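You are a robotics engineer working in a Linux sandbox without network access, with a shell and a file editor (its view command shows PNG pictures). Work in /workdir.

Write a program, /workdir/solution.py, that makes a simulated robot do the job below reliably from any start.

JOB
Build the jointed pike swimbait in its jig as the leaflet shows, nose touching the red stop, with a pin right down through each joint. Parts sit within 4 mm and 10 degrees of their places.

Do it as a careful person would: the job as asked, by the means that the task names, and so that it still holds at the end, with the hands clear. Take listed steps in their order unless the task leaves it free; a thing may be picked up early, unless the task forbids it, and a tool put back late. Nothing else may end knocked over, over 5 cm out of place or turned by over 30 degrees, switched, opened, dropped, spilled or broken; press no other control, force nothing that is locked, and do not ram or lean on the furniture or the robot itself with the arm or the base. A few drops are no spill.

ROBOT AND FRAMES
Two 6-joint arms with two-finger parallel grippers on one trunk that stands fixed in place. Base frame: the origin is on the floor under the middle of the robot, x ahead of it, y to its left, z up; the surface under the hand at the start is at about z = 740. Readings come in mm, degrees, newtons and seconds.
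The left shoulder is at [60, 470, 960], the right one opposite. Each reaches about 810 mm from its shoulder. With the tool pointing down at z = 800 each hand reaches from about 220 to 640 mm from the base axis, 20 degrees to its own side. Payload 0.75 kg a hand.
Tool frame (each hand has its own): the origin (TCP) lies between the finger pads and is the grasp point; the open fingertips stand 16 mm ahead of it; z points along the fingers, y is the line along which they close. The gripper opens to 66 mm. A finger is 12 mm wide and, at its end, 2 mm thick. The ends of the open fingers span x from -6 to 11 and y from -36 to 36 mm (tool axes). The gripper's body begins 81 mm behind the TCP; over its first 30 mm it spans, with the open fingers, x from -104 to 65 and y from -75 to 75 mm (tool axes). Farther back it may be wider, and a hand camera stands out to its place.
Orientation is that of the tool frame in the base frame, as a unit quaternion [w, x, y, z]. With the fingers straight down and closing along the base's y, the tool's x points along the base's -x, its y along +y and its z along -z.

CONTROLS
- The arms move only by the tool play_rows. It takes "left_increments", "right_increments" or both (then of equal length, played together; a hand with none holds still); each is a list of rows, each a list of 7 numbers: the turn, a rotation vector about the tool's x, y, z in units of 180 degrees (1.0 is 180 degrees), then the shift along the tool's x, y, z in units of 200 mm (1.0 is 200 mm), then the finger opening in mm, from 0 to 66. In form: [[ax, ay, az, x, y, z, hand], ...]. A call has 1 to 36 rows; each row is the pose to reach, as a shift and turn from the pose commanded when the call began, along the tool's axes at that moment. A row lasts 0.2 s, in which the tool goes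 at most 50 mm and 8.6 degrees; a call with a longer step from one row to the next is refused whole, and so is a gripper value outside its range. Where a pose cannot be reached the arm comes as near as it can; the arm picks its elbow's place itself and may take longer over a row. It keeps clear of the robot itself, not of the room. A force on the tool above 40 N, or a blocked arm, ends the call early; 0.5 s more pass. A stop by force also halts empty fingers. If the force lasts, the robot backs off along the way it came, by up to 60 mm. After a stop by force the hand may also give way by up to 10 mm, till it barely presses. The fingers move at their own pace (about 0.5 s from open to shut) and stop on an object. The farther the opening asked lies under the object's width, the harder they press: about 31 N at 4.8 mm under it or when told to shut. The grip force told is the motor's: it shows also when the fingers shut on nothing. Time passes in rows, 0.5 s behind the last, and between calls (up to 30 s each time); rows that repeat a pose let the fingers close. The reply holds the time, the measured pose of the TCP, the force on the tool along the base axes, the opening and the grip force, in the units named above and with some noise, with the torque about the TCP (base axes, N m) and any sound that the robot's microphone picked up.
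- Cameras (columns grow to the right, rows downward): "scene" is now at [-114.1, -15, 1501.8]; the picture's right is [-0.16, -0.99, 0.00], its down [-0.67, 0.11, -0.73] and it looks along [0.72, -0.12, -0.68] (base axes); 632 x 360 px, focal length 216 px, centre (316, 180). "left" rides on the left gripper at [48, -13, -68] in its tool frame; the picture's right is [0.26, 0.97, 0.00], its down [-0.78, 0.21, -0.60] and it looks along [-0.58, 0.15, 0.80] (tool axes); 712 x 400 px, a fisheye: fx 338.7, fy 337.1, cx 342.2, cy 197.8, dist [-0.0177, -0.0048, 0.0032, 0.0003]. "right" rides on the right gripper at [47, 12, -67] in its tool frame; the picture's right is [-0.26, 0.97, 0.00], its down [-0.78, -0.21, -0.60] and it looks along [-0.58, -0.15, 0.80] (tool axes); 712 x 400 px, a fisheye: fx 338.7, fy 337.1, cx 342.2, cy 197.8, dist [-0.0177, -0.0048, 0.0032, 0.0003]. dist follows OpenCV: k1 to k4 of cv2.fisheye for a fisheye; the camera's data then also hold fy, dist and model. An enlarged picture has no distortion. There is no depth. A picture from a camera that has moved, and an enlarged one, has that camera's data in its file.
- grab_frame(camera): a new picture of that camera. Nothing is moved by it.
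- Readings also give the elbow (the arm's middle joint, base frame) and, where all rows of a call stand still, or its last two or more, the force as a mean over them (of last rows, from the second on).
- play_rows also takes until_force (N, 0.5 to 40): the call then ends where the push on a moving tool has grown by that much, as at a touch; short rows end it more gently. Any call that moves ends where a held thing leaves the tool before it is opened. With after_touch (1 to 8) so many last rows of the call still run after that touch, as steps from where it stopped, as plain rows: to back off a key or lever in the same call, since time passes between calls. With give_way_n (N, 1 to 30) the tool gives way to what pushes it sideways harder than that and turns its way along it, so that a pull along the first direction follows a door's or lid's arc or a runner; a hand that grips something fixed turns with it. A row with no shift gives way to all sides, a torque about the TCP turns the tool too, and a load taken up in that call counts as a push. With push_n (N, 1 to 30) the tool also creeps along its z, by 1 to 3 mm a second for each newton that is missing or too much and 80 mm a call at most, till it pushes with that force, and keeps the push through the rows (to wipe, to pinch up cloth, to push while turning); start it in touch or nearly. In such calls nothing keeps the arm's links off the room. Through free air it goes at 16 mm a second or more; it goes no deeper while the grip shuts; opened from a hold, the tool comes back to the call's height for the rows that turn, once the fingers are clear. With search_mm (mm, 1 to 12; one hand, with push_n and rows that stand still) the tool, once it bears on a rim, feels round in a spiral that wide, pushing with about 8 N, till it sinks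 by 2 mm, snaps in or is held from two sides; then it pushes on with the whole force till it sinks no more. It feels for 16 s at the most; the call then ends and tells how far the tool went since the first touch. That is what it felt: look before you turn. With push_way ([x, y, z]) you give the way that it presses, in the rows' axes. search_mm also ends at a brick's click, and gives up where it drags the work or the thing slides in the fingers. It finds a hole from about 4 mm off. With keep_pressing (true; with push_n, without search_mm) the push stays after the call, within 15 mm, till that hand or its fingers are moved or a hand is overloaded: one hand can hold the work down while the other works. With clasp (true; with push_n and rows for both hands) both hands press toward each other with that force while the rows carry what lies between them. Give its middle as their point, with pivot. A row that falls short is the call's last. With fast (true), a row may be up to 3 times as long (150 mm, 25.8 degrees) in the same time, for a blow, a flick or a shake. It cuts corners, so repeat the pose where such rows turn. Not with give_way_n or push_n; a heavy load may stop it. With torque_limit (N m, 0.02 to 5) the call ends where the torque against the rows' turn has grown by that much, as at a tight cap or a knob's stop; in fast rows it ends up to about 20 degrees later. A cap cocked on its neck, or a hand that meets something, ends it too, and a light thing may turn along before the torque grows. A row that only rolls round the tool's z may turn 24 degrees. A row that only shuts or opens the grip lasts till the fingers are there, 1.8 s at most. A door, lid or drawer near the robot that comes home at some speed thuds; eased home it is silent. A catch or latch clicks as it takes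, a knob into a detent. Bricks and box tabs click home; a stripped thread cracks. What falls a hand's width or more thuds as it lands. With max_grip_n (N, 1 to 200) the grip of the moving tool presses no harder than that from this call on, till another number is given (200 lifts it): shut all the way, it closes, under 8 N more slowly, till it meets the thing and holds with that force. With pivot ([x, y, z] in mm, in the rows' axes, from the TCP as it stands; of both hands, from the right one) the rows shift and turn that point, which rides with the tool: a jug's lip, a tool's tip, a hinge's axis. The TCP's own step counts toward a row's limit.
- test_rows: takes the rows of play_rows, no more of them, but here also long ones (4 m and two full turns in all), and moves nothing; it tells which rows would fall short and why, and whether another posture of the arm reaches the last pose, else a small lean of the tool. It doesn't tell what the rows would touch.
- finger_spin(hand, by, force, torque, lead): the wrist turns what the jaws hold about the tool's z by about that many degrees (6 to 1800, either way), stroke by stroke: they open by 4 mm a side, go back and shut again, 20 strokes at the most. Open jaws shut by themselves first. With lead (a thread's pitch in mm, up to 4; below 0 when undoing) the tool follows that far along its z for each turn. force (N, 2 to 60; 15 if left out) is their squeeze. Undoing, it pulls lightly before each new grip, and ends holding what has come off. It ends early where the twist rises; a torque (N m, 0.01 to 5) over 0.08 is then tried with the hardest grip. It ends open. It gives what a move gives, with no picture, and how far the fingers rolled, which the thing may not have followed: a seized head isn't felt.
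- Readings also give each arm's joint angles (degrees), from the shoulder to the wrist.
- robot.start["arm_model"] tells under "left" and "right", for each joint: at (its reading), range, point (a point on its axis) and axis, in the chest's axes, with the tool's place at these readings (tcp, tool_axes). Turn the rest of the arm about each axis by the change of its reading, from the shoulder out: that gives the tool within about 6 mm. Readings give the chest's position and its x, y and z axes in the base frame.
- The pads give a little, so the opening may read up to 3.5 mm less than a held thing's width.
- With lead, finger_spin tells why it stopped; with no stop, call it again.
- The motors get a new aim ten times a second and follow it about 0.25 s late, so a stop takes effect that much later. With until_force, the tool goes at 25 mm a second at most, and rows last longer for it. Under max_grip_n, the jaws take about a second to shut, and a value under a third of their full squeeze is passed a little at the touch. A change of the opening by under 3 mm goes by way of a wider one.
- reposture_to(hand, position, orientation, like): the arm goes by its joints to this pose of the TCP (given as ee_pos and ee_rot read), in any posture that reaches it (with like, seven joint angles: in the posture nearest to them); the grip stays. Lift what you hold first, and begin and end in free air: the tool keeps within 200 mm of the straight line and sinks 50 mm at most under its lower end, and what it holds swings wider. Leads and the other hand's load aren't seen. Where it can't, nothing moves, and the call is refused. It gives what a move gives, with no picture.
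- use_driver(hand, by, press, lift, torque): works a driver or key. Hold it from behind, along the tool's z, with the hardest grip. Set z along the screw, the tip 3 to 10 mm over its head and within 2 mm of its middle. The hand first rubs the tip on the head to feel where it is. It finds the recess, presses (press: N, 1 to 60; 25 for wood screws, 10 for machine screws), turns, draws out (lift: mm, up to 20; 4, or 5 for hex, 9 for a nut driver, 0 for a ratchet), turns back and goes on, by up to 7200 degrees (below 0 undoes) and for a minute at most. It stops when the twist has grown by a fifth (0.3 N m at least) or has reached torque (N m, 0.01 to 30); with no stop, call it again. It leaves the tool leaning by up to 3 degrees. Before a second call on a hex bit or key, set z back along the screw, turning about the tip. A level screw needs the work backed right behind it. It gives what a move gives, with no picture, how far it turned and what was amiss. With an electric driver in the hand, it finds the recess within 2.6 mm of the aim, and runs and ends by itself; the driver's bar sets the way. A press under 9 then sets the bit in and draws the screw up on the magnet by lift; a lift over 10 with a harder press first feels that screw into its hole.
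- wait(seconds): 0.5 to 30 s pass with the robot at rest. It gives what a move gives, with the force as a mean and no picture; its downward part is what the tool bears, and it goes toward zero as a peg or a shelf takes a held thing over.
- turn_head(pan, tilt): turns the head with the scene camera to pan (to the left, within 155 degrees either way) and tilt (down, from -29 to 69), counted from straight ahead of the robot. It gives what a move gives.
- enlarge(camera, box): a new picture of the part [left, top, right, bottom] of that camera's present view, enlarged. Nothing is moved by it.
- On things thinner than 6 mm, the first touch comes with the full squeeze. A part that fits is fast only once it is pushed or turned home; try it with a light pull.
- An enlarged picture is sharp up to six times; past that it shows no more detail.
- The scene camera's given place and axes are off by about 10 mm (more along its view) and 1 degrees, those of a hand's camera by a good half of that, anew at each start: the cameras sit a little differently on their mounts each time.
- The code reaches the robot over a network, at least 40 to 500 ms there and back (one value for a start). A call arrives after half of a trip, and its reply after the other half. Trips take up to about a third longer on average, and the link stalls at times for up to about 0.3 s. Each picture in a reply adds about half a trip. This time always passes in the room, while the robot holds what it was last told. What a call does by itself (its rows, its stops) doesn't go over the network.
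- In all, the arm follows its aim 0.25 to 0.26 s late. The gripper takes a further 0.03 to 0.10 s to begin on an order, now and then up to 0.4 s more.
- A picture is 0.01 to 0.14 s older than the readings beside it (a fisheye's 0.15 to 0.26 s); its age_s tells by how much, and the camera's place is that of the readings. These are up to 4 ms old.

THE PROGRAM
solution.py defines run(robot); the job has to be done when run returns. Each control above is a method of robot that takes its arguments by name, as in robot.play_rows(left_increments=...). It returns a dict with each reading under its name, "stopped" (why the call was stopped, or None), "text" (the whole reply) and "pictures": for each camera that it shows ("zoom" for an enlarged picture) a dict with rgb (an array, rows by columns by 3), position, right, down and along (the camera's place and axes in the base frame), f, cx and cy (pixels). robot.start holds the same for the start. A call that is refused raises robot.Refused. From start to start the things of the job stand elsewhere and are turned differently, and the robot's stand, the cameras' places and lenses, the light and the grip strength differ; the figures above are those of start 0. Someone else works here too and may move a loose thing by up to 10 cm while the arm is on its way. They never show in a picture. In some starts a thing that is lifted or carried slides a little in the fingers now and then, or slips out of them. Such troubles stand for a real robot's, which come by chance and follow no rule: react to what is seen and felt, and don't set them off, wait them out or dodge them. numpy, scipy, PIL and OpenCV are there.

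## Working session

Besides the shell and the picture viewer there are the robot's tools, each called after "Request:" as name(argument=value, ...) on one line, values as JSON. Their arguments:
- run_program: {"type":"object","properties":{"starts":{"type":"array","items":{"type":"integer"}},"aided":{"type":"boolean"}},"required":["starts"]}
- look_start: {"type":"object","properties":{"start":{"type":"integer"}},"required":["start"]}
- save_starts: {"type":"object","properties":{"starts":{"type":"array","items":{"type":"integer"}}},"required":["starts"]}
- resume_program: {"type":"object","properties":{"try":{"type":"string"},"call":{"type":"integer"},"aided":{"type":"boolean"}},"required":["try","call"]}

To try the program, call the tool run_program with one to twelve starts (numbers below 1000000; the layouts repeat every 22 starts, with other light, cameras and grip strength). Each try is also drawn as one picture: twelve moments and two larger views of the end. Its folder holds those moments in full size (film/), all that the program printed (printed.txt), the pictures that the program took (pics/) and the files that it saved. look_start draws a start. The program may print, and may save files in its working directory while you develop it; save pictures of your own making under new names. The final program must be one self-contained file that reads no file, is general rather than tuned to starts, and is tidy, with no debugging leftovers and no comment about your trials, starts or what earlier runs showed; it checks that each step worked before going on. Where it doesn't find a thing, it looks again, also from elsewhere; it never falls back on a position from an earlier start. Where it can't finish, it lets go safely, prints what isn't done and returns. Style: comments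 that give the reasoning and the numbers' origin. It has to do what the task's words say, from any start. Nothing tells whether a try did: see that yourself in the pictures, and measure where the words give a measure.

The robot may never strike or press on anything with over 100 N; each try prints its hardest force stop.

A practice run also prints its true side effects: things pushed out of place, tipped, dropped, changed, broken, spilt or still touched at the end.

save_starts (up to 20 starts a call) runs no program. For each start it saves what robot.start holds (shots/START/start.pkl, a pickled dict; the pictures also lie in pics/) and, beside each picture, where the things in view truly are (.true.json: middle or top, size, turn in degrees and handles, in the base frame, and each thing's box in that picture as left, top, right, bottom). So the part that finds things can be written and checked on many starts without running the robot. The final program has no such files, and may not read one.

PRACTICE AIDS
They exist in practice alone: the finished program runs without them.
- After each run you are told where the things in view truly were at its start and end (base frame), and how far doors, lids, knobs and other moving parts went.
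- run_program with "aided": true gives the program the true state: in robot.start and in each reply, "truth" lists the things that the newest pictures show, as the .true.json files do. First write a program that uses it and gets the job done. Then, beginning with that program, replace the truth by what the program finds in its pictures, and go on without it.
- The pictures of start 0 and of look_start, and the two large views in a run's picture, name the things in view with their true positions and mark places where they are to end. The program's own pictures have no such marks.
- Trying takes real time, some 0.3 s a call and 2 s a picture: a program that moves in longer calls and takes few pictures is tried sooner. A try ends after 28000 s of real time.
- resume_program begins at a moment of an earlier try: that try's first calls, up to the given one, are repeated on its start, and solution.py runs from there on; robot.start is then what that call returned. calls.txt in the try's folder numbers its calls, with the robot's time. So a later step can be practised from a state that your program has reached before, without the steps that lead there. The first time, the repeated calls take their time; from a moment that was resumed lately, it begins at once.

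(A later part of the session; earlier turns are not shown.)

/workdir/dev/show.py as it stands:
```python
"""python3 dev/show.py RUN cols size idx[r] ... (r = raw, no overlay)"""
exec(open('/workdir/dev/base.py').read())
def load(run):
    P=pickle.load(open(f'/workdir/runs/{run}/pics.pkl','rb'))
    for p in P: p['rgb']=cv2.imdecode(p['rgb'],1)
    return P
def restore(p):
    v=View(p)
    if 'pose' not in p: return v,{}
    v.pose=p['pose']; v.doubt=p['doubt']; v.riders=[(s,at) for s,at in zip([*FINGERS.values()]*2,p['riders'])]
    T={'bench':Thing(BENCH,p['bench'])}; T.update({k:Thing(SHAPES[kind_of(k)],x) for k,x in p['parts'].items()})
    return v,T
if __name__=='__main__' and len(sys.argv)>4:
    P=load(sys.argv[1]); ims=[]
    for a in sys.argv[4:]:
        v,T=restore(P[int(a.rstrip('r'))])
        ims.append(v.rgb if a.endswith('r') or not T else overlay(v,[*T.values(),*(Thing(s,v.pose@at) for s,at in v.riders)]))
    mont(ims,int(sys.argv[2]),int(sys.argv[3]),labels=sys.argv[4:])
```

```bash
cd /workdir; cp -r src dev/src_ctx10a; awk '/CHECKPOINT tail fin/{f=1} /CHECKPOINT dorsal/{f=0} f' runs/035_start112/log.txt | grep "SIGHT\|sink\|TROUBLE\|take\|land" | sed 's/host.*\[.0/[0/' | cut -c1-125 | awk 'NR<=46' ; echo; awk '/CHECKPOINT head/{f=1} /CHECKPOINT chest/{f=0} f' runs/035_start122/log.txt | grep -v "align\|settle" | cut -c1-170 | head -24
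```

```text
 327  593.1 take tail fin left at [-0.5  0.   7. ] tilt 30 camera up
 335  610.8 sink l True 2 miss [-0.7 -0.4 -0.4] F[-1.   0.7  1.6] w22.7 g0
 344  628.5 take tail fin right at [24.  0.  2.] tilt 35 camera down
 360  653.7 land r False 1 miss [-2.4  3.9 13.7] F[-0.6  0.   1.9] w2.7 g32
 364  658.6 SIGHT tail fin True [78, 79] tip [-2.3  2.4 21.3] axis [-0.  -0.2] [0.65', '0.78', '0.76', '0.82']
 366  665.9 sink r True 1 miss [-0.8 -0.4  0.6] F[0.  0.9 1.9] w2.7 g32
 368  669.7 sink r True 1 miss [0.6 0.8 0.8] F[1.1 1.4 1.6] w2.7 g32
 371  676.5 sink r True 1 miss [-0.7  0.3 -0.2] F[1.3 0.3 1.9] w2.7 g32
 371  676.5 land r True 7 miss [-0.7  0.3 -0.2] F[1.3 0.3 1.9] w2.7 g32
 373  676.5 SIGHT tail fin True [80, 81] tip [-1.2 -0.3  6.2] axis [ 0.5 -0.4] [0.65', '0.69', '0.77', '0.78']
 377  687.4 sink r True 2 miss [0.2 0.6 0.5] F[-0.2  1.   1.6] w2.7 g32
 377  687.4 land r True 4 miss [0.2 0.6 0.5] F[-0.2  1.   1.6] w2.7 g32
 379  687.4 SIGHT tail fin True [82, 83] tip [0.6 1.3 4. ] axis [ 0.5 -0.3] [0.65', '0.78', '0.77', '0.77']
 382  697.0 sink r True 1 miss [ 0.4 -0.5 -0.9] F[-0.7 -0.8  1.4] w2.7 g32
 382  697.0 land r True 3 miss [ 0.4 -0.5 -0.9] F[-0.7 -0.8  1.4] w2.7 g32
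 384  697.0 SIGHT tail fin True [84, 85] tip [-0.  -1.4  5.8] axis [ 0.7 -1.8] [0.68', '0.67', '0.78', '0.75']
 387  706.6 sink r True 1 miss [ 0.3 -0.2  0.3] F[-2.  -1.3  1.3] w2.7 g32
 387  706.6 land r True 3 miss [ 0.3 -0.2  0.3] F[-2.  -1.3  1.3] w2.7 g32
 389  706.6 SIGHT tail fin True [86, 87] tip [-0.4 -1.5  6.7] axis [ 1.2 -6.5] [0.79', '0.68', '0.77', '0.74']
 393  717.8 sink r True 2 miss [-0.3  1.  -0.3] F[1.5 0.9 1.8] w2.7 g32
 396  722.7 sink r True 2 miss [ 0.1  0.4 -0.3] F[0.5 1.2 0.9] w2.7 g32
 396  722.7 land r True 7 miss [ 0.1  0.4 -0.3] F[0.5 1.2 0.9] w2.7 g32
 398  722.7 SIGHT tail fin True [88, 89] tip [ 0.7 -1.1  2.9] axis [ 0.4 -0.5] [0.80', '0.65', '0.77', '0.67']
 401  732.4 sink r True 1 miss [-0.  -0.8  0.5] F[-2.6 -1.   1.5] w2.7 g32
 401  732.4 land r True 3 miss [-0.  -0.8  0.5] F[-2.6 -1.   1.5] w2.7 g32
 403  732.4 SIGHT tail fin True [90, 91] tip [ 0.1 -1.2  6.1] axis [ 0.8 -1.4] [0.79', '0.65', '0.77', '0.72']
 407  741.3 sink r True 3 miss [-1.2  0.3  0. ] F[1.7 0.9 1.8] w2.7 g32
 411  749.1 sink r True 2 miss [0.1 1.2 0.1] F[1.1 0.7 1.2] w2.7 g32
 413  753.0 sink r True 1 miss [ 0.  -0.3  0.7] F[-0.4 -0.1  1.6] w2.7 g32
 413  753.0 land r True 10 miss [ 0.  -0.3  0.7] F[-0.4 -0.1  1.6] w2.7 g32
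 415  753.0 SIGHT tail fin True [92, 93] tip [0.3 0.5 5.6] axis [0.6 0.5] [0.77', '0.64', '0.77', '0.71']
 418  759.3 sink r False 3 miss [0.2 1.9 7.3] F[-3.1 -3.7  5.3] w2.7 g32
 420  759.3 SIGHT tail fin True [94, 95] tip [ 0.4 -1.   0.3] axis [1.1 0. ] [0.80', '0.61', '0.77', '0.66']
 422  766.4 sink r True 1 miss [ 0.8 -1.1 -1.4] F[-4.8 -3.5  0.2] w2.7 g32
 425  771.4 sink r True 2 miss [ 0.2 -0.9 -1.2] F[-3.2 -2.1  1.3] w2.7 g33
 429  780.9 sink r True 1 miss [-0.2  1.4  1. ] F[0.8 0.9 1.7] w2.7 g32
 431  784.8 sink r True 1 miss [-0.4  1.4  1. ] F[1.2 0.9 0.6] w2.7 g32
 434  789.8 sink r True 2 miss [-0.6  0.2  0.1] F[1.7 0.9 2.2] w2.7 g32
 434  789.8 land r True 14 miss [-0.6  0.2  0.1] F[1.7 0.9 2.2] w2.7 g32
 436  789.8 SIGHT tail fin True [96, 97] tip [-0.1  3.2  4.3] axis [0.4 1.9] [0.76', '0.67', '0.78', '0.75']
 439  797.8 sink r True 2 miss [-0.1  0.9  0.5] F[0.7 0.8 1.3] w2.7 g32
 443  805.6 sink r True 2 miss [-1.2  0.3 -0.1] F[0.9 0.6 1.3] w2.7 g32
 446  810.5 sink r True 2 miss [-1.6 -0.3  1.1] F[-0.2  0.3  1.6] w2.7 g32
 450  821.9 land r False 14 miss [ 1.5 -0.3  2.1] F[-3.4 -3.5  1.2] w2.7 g32
 452  821.9 SIGHT tail fin True [98, 99] tip [ 1.2 -0.6  5.2] axis [1.1 1. ] [0.75', '0.65', '0.79', '0.75']
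 455  829.9 sink r True 2 miss [-0.6 -0.6 -1.6] F[1.7 1.8 1.5] w2.7 g33

  23   76.1 === CHECKPOINT head real 179 cpu 31
  23   76.1 TRUTH belly seg [374. -27.   4.] y104 t0;
  23   76.1 take head left at [47.  0. 22.] tilt 24 camera down
  25   85.9 travel l [ -84.1 -103.3   62.4] r[-140.4   86.1   30.2] miss [2.6 0.9 2.6] q [ -46.   17.  119.   34.   41. -100.] F[ 2.5 -3.7 -1.9] w65.8 g0
  26   85.9 track head pics [12] 0.66 [ -67.8 -137.2  -37.4] r[ 14.6  -9.4 116.2] moved [-0.3  0.9 -0.6 -0.2 -0.4 -0.1]
  27   88.3    glide l miss [-0.7 -0.9 -2.9] F[ 0.4 -1.   2.3] w42.0 g0 
  28   88.3 track head pics [13] 0.73 [ -67.7 -136.5  -36.9] r[ 14.7  -9.3 116.3] moved [ 0.7 -0.1  0.4  0.1  0.   0.1]
  29   90.6    glide l miss [-0.1  0.3 -0.1] F[ 0.4 -1.   1.3] w42.0 g0 
  31   93.3 sink l True 2 miss [-0.6  0.3  0.4] F[ 0.5 -1.1  1.9] w42.0 g0
  32   94.8 fingers l F[ 0.4 -2.   2.7] w25.7 g30
  33   96.8    glide l miss [ 0.3 -1.5  1.2] F[-1.   0.3 -3.2] w25.7 g30  held [ -67.7 -138.4   24.5] r[ 14.   -9.6 116.3]
  34  101.6 travel l [56.2 -0.  85.4] r[  0.  169.5  -0. ] miss [ 0.9 -1.8  0. ] q [-37.  41.  67. -11.  64.  55.] F[-5.7  4.4 -0.3] w24.6 g30
  35  101.6 grip head pics [14] 0.43 moved (tool axes) [ -4.8   0.7   9.5  -4.1 -40.4  -4.8]
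  36  112.3 travel l [ -39.3 -115.    63.2] r[162.  -51.   45.6] miss [1.9 1.  0.7] q [-25.  23. 111. -40.  52. -55.] F[ 3.  -2.2 -1.3] w24.6 g30
  37  112.3 TROUBLE the part in the left hand can't be made out
  38  116.0    glide l miss [-1.3 -1.7 -0.3] F[ 0.   0.9 -3.8] w24.6 g30  held [  14.4 -145.6   73.2] r[ -0.4  -0.1 150. ]
  38  116.0 === CHECKPOINT head real 224 cpu 37
  38  116.0 TRUTH belly seg [374. -27.   4.] y104 t0;
  39  121.5 travel l [ -39.3 -115.    63.2] r[162.  -51.   45.6] miss [ 3.  -0.6 -0.5] q [-25.  23. 111. -41.  52. -55.] F[ 0.7 -0.2  1.8] w24.6 g30
  40  121.5 TROUBLE the part in the left hand can't be made out
  41  125.3    glide l miss [-2.5 -0.1  2.3] F[-0.3  0.  -2.2] w24.6 g30  held [  10.4 -143.7   74.9] r[ -0.1  -0.5 150.3]
  42  128.7 travel l [  58.1 -126.4   71.3] r[ 127.7 -126.9   -0. ] miss [ 0.4  0.1 -0.4] q [-50.  30.  90.  -0.  59. -52.] F[-3.2  4.   0.8] w24.6 g30
  54  144.1 sink l False 12 miss [-0.3  0.8 37.3] F[-0.5  0.9 11.4] w24.2 g30
  55  145.4 sink l False 1 miss [ 0.5  1.3 37.2] F[-2.4  3.5 18.2] w24.2 g30
```

```bash
cd /workdir && python3 dev/show.py 035_start122 4 480 14 14r 15 15r; cp pics/m.png pics/m1.png; python3 dev/show.py 035_start112 4 480 94 95 96 97; python3 -c "
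import cv2,numpy as np
a=cv2.imread('/workdir/pics/m1.png');b=cv2.imread('/workdir/pics/m.png');cv2.imwrite('/workdir/pics/m.png',np.vstack([a,b]))"; awk '/CHECKPOINT tail fin/{f=1} /CHECKPOINT dorsal/{f=0} f' runs/035_start112/log.txt | grep "SIGHT\|False\|TROUBLE\|take\|PROUD" | sed 's/host.*\[.0/[0/' | cut -c1-125 | tail -n +19 | head -24
```

```text
 467  846.6 SIGHT tail fin True [102, 103] tip [ 0.3  0.8 -0.6] axis [ 0.9 -0.6] [0.76', '0.67', '0.76', '0.65']
 476  865.8 SIGHT tail fin True [104, 105] tip [-0.2  3.5  4.4] axis [0.6 2.3] [0.74', '0.67', '0.78', '0.70']
 480  872.7 SIGHT tail fin True [106, 107] tip [ 0.1 -0.1  5.6] axis [0.6 0.2] [0.75', '0.65', '0.79', '0.72']
 485  880.9 sink r False 5 miss [-0.4  3.   6.3] F[ 0.2 -0.9  6.5] w2.7 g32
 487  880.9 SIGHT tail fin True [108, 109] tip [-0.2 -0.2 -0.6] axis [ 1.6 -0.2] [0.78', '0.64', '0.78', '0.68']
 487  880.9 TROUBLE the tail fin doesn't find its hole
 491  893.8 land r False 1 miss [-1.4  4.  10.9] F[-1.7 -1.2  1.5] w2.7 g32
 495  895.3 SIGHT tail fin True [112, 113] tip [-3.   7.7 19.2] axis [-0.5  4.6] [0.72', '0.63', '0.70', '0.66']
 503  910.2 SIGHT tail fin True [114, 115] tip [ 0.2 -0.4  4.6] axis [0.6 3.1] [0.75', '0.71', '0.72', '0.62']
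 507  917.1 sink r False 4 miss [-0.4  3.5  7. ] F[2.2 1.5 5.7] w2.7 g32
 509  917.1 SIGHT tail fin True [116, 117] tip [-0.4  2.6 -0.6] axis [1.2 2.2] [0.75', '0.72', '0.74', '0.55']
 517  931.6 SIGHT tail fin True [118, 119] tip [0.6 2.7 6.4] axis [2.  2.7] [0.79', '0.70', '0.65', '0.73']
 527  949.0 SIGHT tail fin True [120, 121] tip [-0.2  0.6  4.9] axis [ 1.3 -0.8] [0.78', '0.68', '0.65', '0.67']
 530  955.0 sink r False 3 miss [-0.1  2.6  7.3] F[1.8 0.3 5.6] w2.7 g32
 532  955.0 SIGHT tail fin True [122, 123] tip [-0.1  1.   0.1] axis [ 1.8 -1. ] [0.79', '0.68', '0.67', '0.50']
 537  962.7 SIGHT tail fin True [124, 125] tip [0.1 2.6 4.8] axis [1.3 0.6] [0.76', '0.71', '0.71', '0.70']
 541  969.5 SIGHT tail fin True [126, 127] tip [-0.2 -0.7  3.7] axis [ 0.5 -1. ] [0.78', '0.68', '0.69', '0.62']
 544  975.0 sink r False 3 miss [0.1 1.8 7.7] F[1.5 0.9 4.6] w2.7 g32
 546  975.0 SIGHT tail fin True [128, 129] tip [-0.2  0.   0.9] axis [ 1.1 -1.4] [0.77', '0.67', '0.70', '0.52']
 550  981.4 SIGHT tail fin True [130, 131] tip [1.1 2.9 4.3] axis [-0.3 -0.2] [0.78', '0.66', '0.74', '0.64']
 559 1000.2 SIGHT tail fin True [132, 133] tip [ 0.  -0.6  4.6] axis [ 0.2 -1.3] [0.78', '0.67', '0.70', '0.62']
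 563 1006.9 sink r False 4 miss [-0.3  3.2  7.6] F[1.1 0.9 6.4] w2.7 g32
 565 1006.9 SIGHT tail fin True [134, 135] tip [0.  1.8 0.6] axis [ 1.1 -1.8] [0.77', '0.67', '0.60', '0.49']
 571 1022.0 SIGHT tail fin True [136, 137] tip [-2.9  0.6  4.4] axis [-0.6 -0.4] [0.78', '0.68', '0.70', '0.67']
```

View /workdir/pics/m.png

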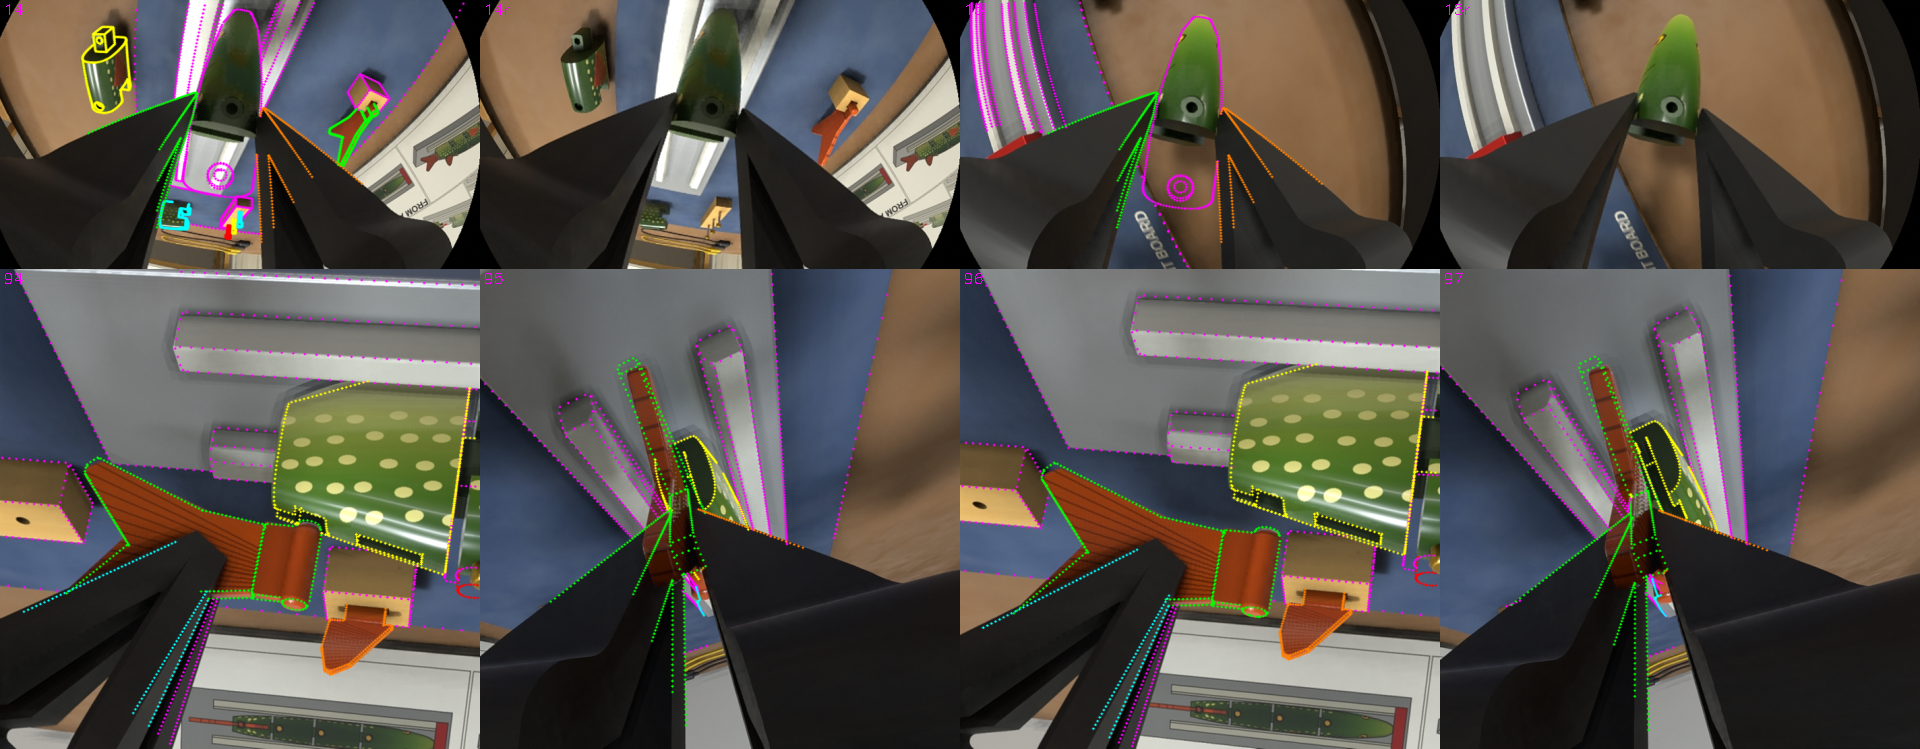

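```bash
cd /workdir && wc -l src/*.py
```

```text
   104 src/a_geometry.py
   182 src/b_shape.py
   141 src/c_parts.py
   256 src/d_vision.py
   375 src/e_arm.py
   134 src/f_find.py
   282 src/g_plan.py
   517 src/h_hands.py
   416 src/i_job.py
  2407 total
```

```bash
cd /workdir && cat src/i_job.py
```

```text
# ---------------------------------------------------------------------------------------------
# The job, in the leaflet's order.
# ---------------------------------------------------------------------------------------------

STEPS = ('head', 'chest', 'pin 1', 'belly', 'pin 2', 'tail', 'pin 3', 'tail fin', 'dorsal fin')

# For each part that goes into a hole: its leading point, how far that goes down from the mouth, the
# height over the mouth at which it clears the segment's back, and the height over its seat at which it
# is let go. Pins and the dorsal fin drop the rest of the way; the tail fin hangs out and has to be pushed.
Entry = collections.namedtuple('Entry', 'tip depth hover last')
ENTRIES = {'pin': Entry([0, 0, -PIN_LENGTH], PIN_LENGTH - PIN_HEAD, 8, 13),
           'tail fin': Entry([0, 0, -10.3], 23.3, 5, -4),
           'dorsal fin': Entry([0, 0, -15], 12.7, 5.5, 0.7)}
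# Where the parts lie along the channel when the joints' play of up to 3 mm is pushed shut.
CLOSED_UP = {'head': 0.0, 'chest': 61.9, 'belly': 112.3, 'tail': 157.8, 'tail fin': 157.8 + BEAD_SLOT_X}


class Job(Hands):
    def __init__(self, robot):
        super().__init__(robot)
        self.troubles = (Trouble, robot.Refused)
        self.is_ready = self.is_over = False
        self.faults, self.corrections = ['the fish has not been inspected'], 0

    def host_of(self, name):
        """The segment that a pin or fin goes into."""
        return SEGMENTS[int(name[-1]) - 1] if kind_of(name) == 'pin' else 'tail'

    def place_for(self, name):
        """Where a part belongs, going by where the parts before it have come to lie."""
        bench, parts = self.room.bench.pose, self.room.parts
        if name == 'head':
            return bench
        if name in SEGMENTS:
            ahead = SEGMENTS[SEGMENTS.index(name) - 1]
            x, y, _ = carry(inverse(bench) @ parts[ahead].pose, [HOLE_X[ahead], 0, 20])
            # The eye's play lets each joint come a little back toward the channel's middle.
            return bench @ pose([x - EYE_X, y - np.clip(y, -0.5, 0.5), 0])
        host = self.host_of(name)
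        spot = {'pin': [HOLE_X.get(host), 0, SEAT_Z + PIN_HEAD], 'tail fin': [BEAD_SLOT_X, 0, 22.3],
                'dorsal fin': [DORSAL_SLOT_X, 0, 42.3]}[kind_of(name)]
        return parts[host].pose @ pose(spot)

    # ----- measuring the fish

    def on_bench(self, name, point):
        return carry(inverse(self.room.bench.pose) @ self.room.parts[name].pose, point)

    def nose_gap(self):
        return self.on_bench('head', [0, 0, 13])[0]

    def misfit(self, name):
        """How many mm a segment's eye lies off the hole ahead of it."""
        ahead = SEGMENTS[SEGMENTS.index(name) - 1]
        return norm((self.on_bench(name, [EYE_X, 0, 20]) - self.on_bench(ahead, [HOLE_X[ahead], 0, 20]))[:2])

    def stray(self, name):
        """How many mm a part's middle lies off its place in the straight fish: along, and sideways."""
        centre = SHAPES[name].centre
        return (self.on_bench(name, centre) - centre)[:2] - [CLOSED_UP[name], 0]

    def is_askew(self, name):
        """The job allows 10 degrees, of which the tail fin's sag takes up to 6."""
        return abs((self.on_bench(name, X) - self.on_bench(name, 0 * X))[1]) > np.sin(np.radians(6))

    @contextlib.contextmanager
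    def moving_segments(self):
        """While the segments' believed poses change, pins and fins go with them."""
        parts = self.room.parts
        seats = {name: inverse(parts[self.host_of(name)].pose) @ parts[name].pose
                 for name in self.built if name not in SEGMENTS}
        yield [parts[name] for name in self.built if name in SEGMENTS]
        for name, seat in seats.items():
            parts[name].pose = parts[self.host_of(name)].pose @ seat

    def review(self, views, *others):
        """Fits the fish anew, since its loose segments get nudged."""
        if not self.built:
            return
        along, things, gap, fits = self.room.bench.pose[:3, 0], self.room.things, max(0, self.nose_gap()), []
        with self.moving_segments() as segments:
            for segment in segments:
                segment.doubt = slack([1.5, 1.5, 0.2], [1.5, 0.3, 1.5], axes_of(segment.pose))
            believed = beliefs(*others, *segments, *views)
            # The rails keep the fish within 3 mm sideways, but it slides along the channel as far as the stop.
            for shift in sorted(np.r_[0, np.arange(0, gap + 26, 4) - gap], key=abs):
                for item, (frame, doubt) in believed.items():
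                    item.pose, item.doubt = shifted(frame, shift * along * (item in segments)), doubt
                fit(views, [*others, *segments, self.room.bench], beliefs(*believed), 2.5, things)
                fits.append((match(views, segments, things) - 0.05 * bool(shift), beliefs(*believed)))
                if fits[-1][0] > 0.58:
                    break
            for item, (frame, doubt) in max(fits, key=lambda found: found[0])[1].items():
                item.pose, item.doubt = frame, doubt

    def proud(self, name, views):
        """How many mm a pin or fin stands above its seat; None if it isn't in its hole at all."""
        part, place, things, fits = self.room.parts[name], self.place_for(name), self.room.things, []
        # The tail fin's weight makes it sag in its slot, and it can swing a little to either side.
        leans = turn(Z, np.array([0, -5, 5])) @ turn(Y, 4) if name == 'tail fin' else [np.eye(3)]
        for height, lean in itertools.product(np.arange(0, ENTRIES[kind_of(name)].depth - 2, 2.5), leans):
            part.pose = place @ pose(height * Z, lean)
            part.doubt = slack([0.4, 0.4, 1.5], 3, lever=part.centre - place_of(part.pose))
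            fit(views, [part], beliefs(part), 2, things)
            fits.append((match(views, [part], things), part.pose))
        for score, part.pose in sorted(fits, key=lambda found: -found[0]):
            # An empty recess has the outline of a pin's head, but not its colour.
            if score > 0.45 and any(tint(view, part, kind_of(name), things) > 0.25 for view in views):
                return (place_of(part.pose) - place_of(place))[2]
        part.pose = place
        return None

    def inspect(self):
        """Pictures of the fish from two sides, to which its segments are fitted."""
        bench, views = self.room.bench.pose, []
        for arm, across in zip(self.arms, (bench[:3, 0], bench[:3, 1])):
            self.go_see(arm, carry(bench, [[x, 0, 50] for x in (40, 120, 200)]), across)
            views += [self.look(arm, carry(bench, [x, 0, 28]), 150) for x in (55, 185)]
        self.review(views)
        return views

    def check_loose(self, least):
        """Looks with the scene camera whether the segments that have no pin behind them yet still stand
        in the channel. There they match by 0.6 or more, and tipped over by less than 0.5."""
        self.overview()
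        view, parts = self.scene_view(carry(self.room.bench.pose, [110, 0, 20]), 440), self.room.parts
        self.review([view])
        for name in list(itertools.takewhile(SEGMENTS.__contains__, self.built[::-1]))[::-1]:
            if view.match(parts[name], self.room.things)[0] < least:
                del self.built[self.built.index(name):], parts[name]
                raise Trouble(f'the {name} has tipped over or been knocked out of its place')

    def find(self, name):
        if self.built:
            self.check_loose(0.43)  # what has fallen may have struck the fish, or may hide some of it
        super().find(name)

    # ----- the segments

    def add_segment(self, name):
        """Sets a segment down in the channel behind its place and slides it home."""
        # The tongue reaches 12 mm into the fork, and has to come down clear of it.
        run_up = pose([7 if name == 'head' else 20, 0, 0])
        arm = self.fetch(name, Station(self.place_for(name) @ run_up))
        arm.settle(shifted(self.place_for(name) @ run_up, 14 * Z) @ arm.grasp.pose, within=3, height=4)
        view = self.look(arm)
        if self.holds_as_planned(arm, [view]):
            self.review([view])
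            if not self.lower(arm, self.place_for(name) @ run_up):
                raise Trouble(f"the {name} doesn't come down into the channel")
            self.built.append(name)
            self.slide_home(name, arm, self.place_for(name))

    def slide(self, name, arm, place):
        """Slides a lightly held part of the fish to a place, at the height that it has, and lets it go."""
        part, along = arm.held, place[:3, 0]
        goal, point = place @ arm.grasp.pose, carry(arm.grip, part.pivot)
        goal = shifted(goal, (-arm.miss(goal, point)[2] - 0.5) * Z)
        for behind in np.arange(-arm.miss(goal, point) @ along - 6, 1, -6):
            arm.glide(shifted(goal, behind * along), step=2)
        for _ in range(4):
            short, aside, _ = arm.miss(goal, point) @ axes_of(place)
            if short > -1.2 and abs(aside) < 0.8:
                break
            arm.nudge(axes_of(place) @ [0.7 * min(short, 0), 0.7 * aside, 0], point)
        self.let_go(arm, arm.grasp.width)
        if name in SEGMENTS:
            part.pose, part.doubt = place, slack([3, 2, 0.3], [2, 0.5, 3], axes_of(place))
        else:
            part.pose, part = self.place_for(name), self.room.parts[self.host_of(name)]
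            part.doubt = slack([1, 2, 0.3], [2, 0.5, 4], axes_of(place))
        view = self.look(arm)
        score = self.track([view], part, 10)
        self.review([view])
        if score < 0.45:
            self.check_loose(0.53)

    def slide_home(self, name, arm, place):
        """Slides a segment along a line through its place, till the fish ahead of it is closed up to the stop."""
        bench = self.room.bench.pose
        with self.moving_segments() as segments:
            for ahead, segment in zip(SEGMENTS[:SEGMENTS.index(name)], segments):
                segment.pose = shifted(segment.pose, -max(0, self.stray(ahead)[0]) * bench[:3, 0])
        # Pushed hard, a soft arm swerves; so it goes only just beyond the touch.
        self.slide(name, arm, shifted(place, (CLOSED_UP[name] - 0.7 - carry(inverse(bench), place_of(place))[0]) * bench[:3, 0]))

    def hand_at(self, name, grasps, station):
        """The hand that gets most easily at a part of the fish, its grasp and its tool's pose."""
        costs, tools = zip(*(station.rate(self.room, arm, self.room.parts[name], grasps) for arm in self.arms))
        hand, index = np.unravel_index(np.argmin(costs), np.shape(costs))
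        if np.isinf(costs[hand][index]):
            raise Trouble(f'no hand can get at the {name} in the jig')
        self.make_room(self.arms[hand], [tools[hand][index], shifted(tools[hand][index], 60 * Z)])
        return self.arms[hand], grasps[index], tools[hand][index]

    def grab(self, name, force):
        """Takes a part of the fish where it lies. Gives the hand, or None if the part was not as believed."""
        station = Station(self.room.parts[name].pose, lever=np.inf if name in SEGMENTS else 15)
        arm, grasp, tool = self.hand_at(name, GRASPS[name], station)
        return arm if self.take(name, arm, grasp, tool, force=force) else None

    def true_up(self, name, centred=False):
        """Takes a part lightly, and slides it to its place at the joint or in the channel's middle."""
        arm, bench = self.grab(name, LIGHT_GRIP), self.room.bench.pose
        if arm and name in SEGMENTS:
            self.slide_home(name, arm, bench if centred else self.place_for(name))
        elif arm:
            self.slide(name, arm, bench @ pose(self.on_bench(name, [0, 0, 0]) * [1, 0, 1]))

    # ----- the pins and fins

    def sight(self, name, arm, watcher):
        """Measures the held part against the segment that it goes into, with both hands' cameras.
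        True if the watching hand shows both of them clearly."""
        part, (tip, depth, *_) = arm.held, ENTRIES[kind_of(name)]
        self.check_hold(arm)
        middle = (part.centre + carry(self.place_for(name), tip) + depth * Z) / 2
        views = [self.look(hand, middle, 100) for hand in (watcher, arm)]
        self.measure_grip(arm, views)
        part.doubt = slack(0.7, 3, lever=part.centre - carry(arm.tool, PADS))
        self.review(views, part)
        arm.regard(views[1].pose @ inverse(arm.mount))
        arm.learn(views[1])
        host, things = self.room.parts[self.host_of(name)], self.room.things
        return match(views[:1], [part], things) > 0.45 and match(views[:1], [host], things) > 0.55

    def tool_for(self, name, arm, height):
        """The tool's pose that holds the part so many mm straight over its place."""
        place = self.place_for(name)
        if kind_of(name) == 'pin':
            swing = spin(np.cross(arm.held.pose[:3, 2], place[:3, 2]))
            place = pose(place_of(place), swing @ axes_of(arm.held.pose))
        return place @ pose(height * Z) @ arm.grasp.pose

    def tip_of(self, name):
        """Where the leading point of a pin or fin is, from the middle of its hole's mouth."""
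        tip, depth, *_ = ENTRIES[kind_of(name)]
        return carry(self.room.parts[name].pose, tip) - carry(self.place_for(name) @ pose(depth * Z), tip)

    def add_insert(self, name):
        """Steers a pin or fin into its hole, while the other hand looks on along the closing axis."""
        kind = kind_of(name)
        tip, depth, hover, _ = ENTRIES[kind]
        place = shifted(self.place_for(name), (6 if kind == 'pin' else 2) * Z)
        goal = Station(place @ SPINS if kind == 'pin' else place, sights=tip - np.outer([1, 6, 12], Z), lever=15)
        arm = self.fetch(name, goal)
        watcher, mouth, planned = self.room.other_than(arm), carry(self.place_for(name), tip) + depth * Z, arm.grip
        arm.land(self.tool_for(name, arm, depth + hover + 4), carry(arm.grip, tip), 0, tries=1)
        for skip in (0, 4, 15):
            self.go_see(watcher, mouth + np.outer([5, 25, 50], Z), np.cross(Z, arm.tool[:3, 1]), skip)
            if self.sight(name, arm, watcher):
                break
        else:
            raise Trouble(f"the {name} and its hole can't be made out")
        for _ in range(12):
            if angle_of(planned[:3, 2], arm.grip[:3, 2]) > 10:
                return arm.glide(shifted(arm.tool, 30 * Z))  # it has swung in the fingers: plan anew
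            arm.land(self.tool_for(name, arm, depth + hover), carry(arm.grip, tip), 0.8)
            if self.sight(name, arm, watcher) and norm(self.tip_of(name)[:2]) < 1.0 and self.enter(name, arm, watcher):
                self.built.append(name)
                self.push_home(name, arm)
                return self.seat(name, watcher)
        raise Trouble(f"the {name} doesn't find its hole")

    def enter(self, name, arm, watcher):
        """Lets the part down into the mouth of its hole; True if it is in."""
        tip, depth, *_ = ENTRIES[kind_of(name)]
        # Under load the hand gives way by up to 3 mm unread, so by the readings it takes more to be in.
        if arm.sink(self.tool_for(name, arm, depth - 7), carry(arm.grip, tip)):
            return True
        return self.sight(name, arm, watcher) and self.tip_of(name)[2] < -1.5 and norm(self.tip_of(name)[:2]) < 1.5

    def push_home(self, name, arm):
        arm.sink(self.tool_for(name, arm, ENTRIES[kind_of(name)].last), force=7, step=5)
        self.let_go(arm, arm.grasp.width)

    def seat(self, name, watcher):
        """Checks that a pin or fin is right down, and presses it home if it isn't."""
        for tries in range(4):
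            if tries:
                self.go_see(watcher, place_of(self.place_for(name)) + np.outer([5, 25], Z), self.room.bench.pose[:3, 0])
            view = self.look(watcher, place_of(self.place_for(name)), 100)
            self.review([view])
            proud = self.proud(name, [view])
            if proud is None and tries:
                self.built.remove(name)
                del self.room.parts[name]
                raise Trouble(f'the {name} is not in its hole')
            if proud is None:
                continue
            if proud < 2.5:
                return
            if kind_of(name) != 'pin':
                arm = self.grab(name, 200)
                if arm:
                    self.push_home(name, arm)
            elif proud > 17 or tries:  # a pin that stands this high rests on the tongue, beside the eye
                self.true_up(SEGMENTS[int(name[-1])])
            else:
                self.press(name)

    def has_dropped_in(self, name):
        """Whether a pin or fin that has gone missing has fallen into its hole."""
        place = self.place_for(name)
        watcher, farther = sorted(self.arms, key=lambda arm: norm(arm.shoulder - place_of(place)))
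        self.park(farther)
        self.go_see(watcher, place_of(place) + np.outer([5, 25], Z), place[:3, 1])
        self.room.parts[name] = Thing(SHAPES[kind_of(name)], place)
        self.built.append(name)
        with contextlib.suppress(Trouble):
            self.seat(name, watcher)
        return name in self.built

    def press(self, name):
        """Presses a pin down with the tips of the shut fingers."""
        part = self.room.parts[name]
        arm, grasp, tool = self.hand_at(name, grasps_at([0, 0, 0], 18, Y, 0, range(-25, 30, 5)), Station(part.pose @ SPINS))
        arm.opening = 0
        self.travel(arm, shifted(tool, 45 * Z))
        self.look(arm)
        arm.land(shifted(tool, 3 * Z), PADS, 1.2)
        arm.sink(shifted(tool, place_of(self.place_for(name)) - place_of(part.pose) - 5 * Z), force=7, step=4)
        arm.glide(shifted(arm.tool, 55 * Z), step=12)

    # ----- the whole

    def begin(self):
        self.room = None
        for arm in self.arms:
            self.park(arm)
        self.survey(self.find_room())
        for arm in reversed(self.arms):
            self.prepare(arm)
            if arm.side == 'right':
                self.park(arm)
        self.is_ready = True

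    def step(self, name):
        if name in SEGMENTS:
            return self.add_segment(name)
        if name not in self.room.parts and self.has_dropped_in(name):
            return
        if kind_of(name) == 'pin' and not self.holder_of(name):
            # A pin's point finds the eye from 2.2 mm off.
            behind = SEGMENTS[int(name[-1])]
            for _ in range(3):
                if self.misfit(behind) > 1.7:
                    self.true_up(behind)
        self.add_insert(name)

    def finish(self):
        """Inspects the fish and sets one thing right; self.faults tells what the inspection showed."""
        views = self.inspect()
        heights = {name: self.proud(name, views) for name in STEPS if name not in SEGMENTS}
        standing = [name for name, height in heights.items() if height is None or height > 2.5]
        # The job allows 4 mm, and these measures are good to about 1 mm.
        astray = [name for name in CLOSED_UP if norm(self.stray(name)) > 2.6 or self.is_askew(name)]
        self.faults = [f'the {name} is not right down' for name in standing]
        self.faults += [f'the {name} lies askew or off its place' for name in astray]
        self.faults += ['the nose is off the stop'] * int(self.nose_gap() > 0.8)
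        self.corrections += 1
        if not self.faults or self.corrections > 12:
            self.is_over = True
        elif standing:
            self.seat(standing[0], self.arms[0])
        elif self.nose_gap() > 0.8 or self.stray('belly')[0] > 1.5:
            self.true_up('belly', centred=True)  # pushed from farther back, the tail swings out
        elif astray[0] in ('tail', 'tail fin'):
            # The tail is swung to the middle by its fin, where the hand's errors count least.
            sideways = abs(self.stray('tail fin')[1]) > max(1.5, self.stray('tail')[0]) or self.is_askew('tail fin')
            self.true_up('tail fin' if sideways else 'tail', centred=True)
        else:
            self.true_up(astray[0], centred=True)

    def recover(self):
        """After a trouble: notes what has slipped, lets go of the fish and draws both hands clear.
        A part that gives trouble again and again is probably not held as believed, and is put down."""
        for arm in self.arms if self.room else ():
            with contextlib.suppress(*self.troubles):
                self.check_hold(arm)
            with contextlib.suppress(*self.troubles):
                if arm.held in (*self.anchors, self.room.other_than(arm).held) if arm.held else arm.width < 10:
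                    self.let_go(arm, arm.width)
                elif self.room.gaps(*arm.balls(arm.tool, arm.width), [arm.held]) < 25 or arm.held and arm.held.centre[2] < 880:
                    arm.glide(shifted(arm.tool, 50 * Z))
                arm.setbacks += 1
                if arm.held and arm.setbacks >= (2 if self.name_of(arm.held) in SEGMENTS else 4):
                    self.put_down(arm)

    def work(self):
        """Does the next thing that is to be done, till all is done or one thing has failed too often."""
        tries = collections.Counter()
        while not self.is_over:
            name = next((name for name in STEPS if name not in self.built), 'finish') if self.is_ready else 'begin'
            tries[name] += 1
            if tries[name] > (18 if name == 'finish' else 12):
                break
            try:
                self.begin() if name == 'begin' else self.finish() if name == 'finish' else self.step(name)
            except self.troubles as trouble:
                print(f'{name}: {trouble}')
                self.recover()
        for arm in self.arms:
            with contextlib.suppress(*self.troubles):
                if arm.held:
                    self.put_down(arm)
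            with contextlib.suppress(*self.troubles):
                self.park(arm)
        faults = [f'the {name} is not in' for name in STEPS if name not in self.built] or self.faults
        print('Not done: ' + '; '.join(faults) + '.' if faults else 'The swimbait is built.')


def run(robot):
    Job(robot).work()
```

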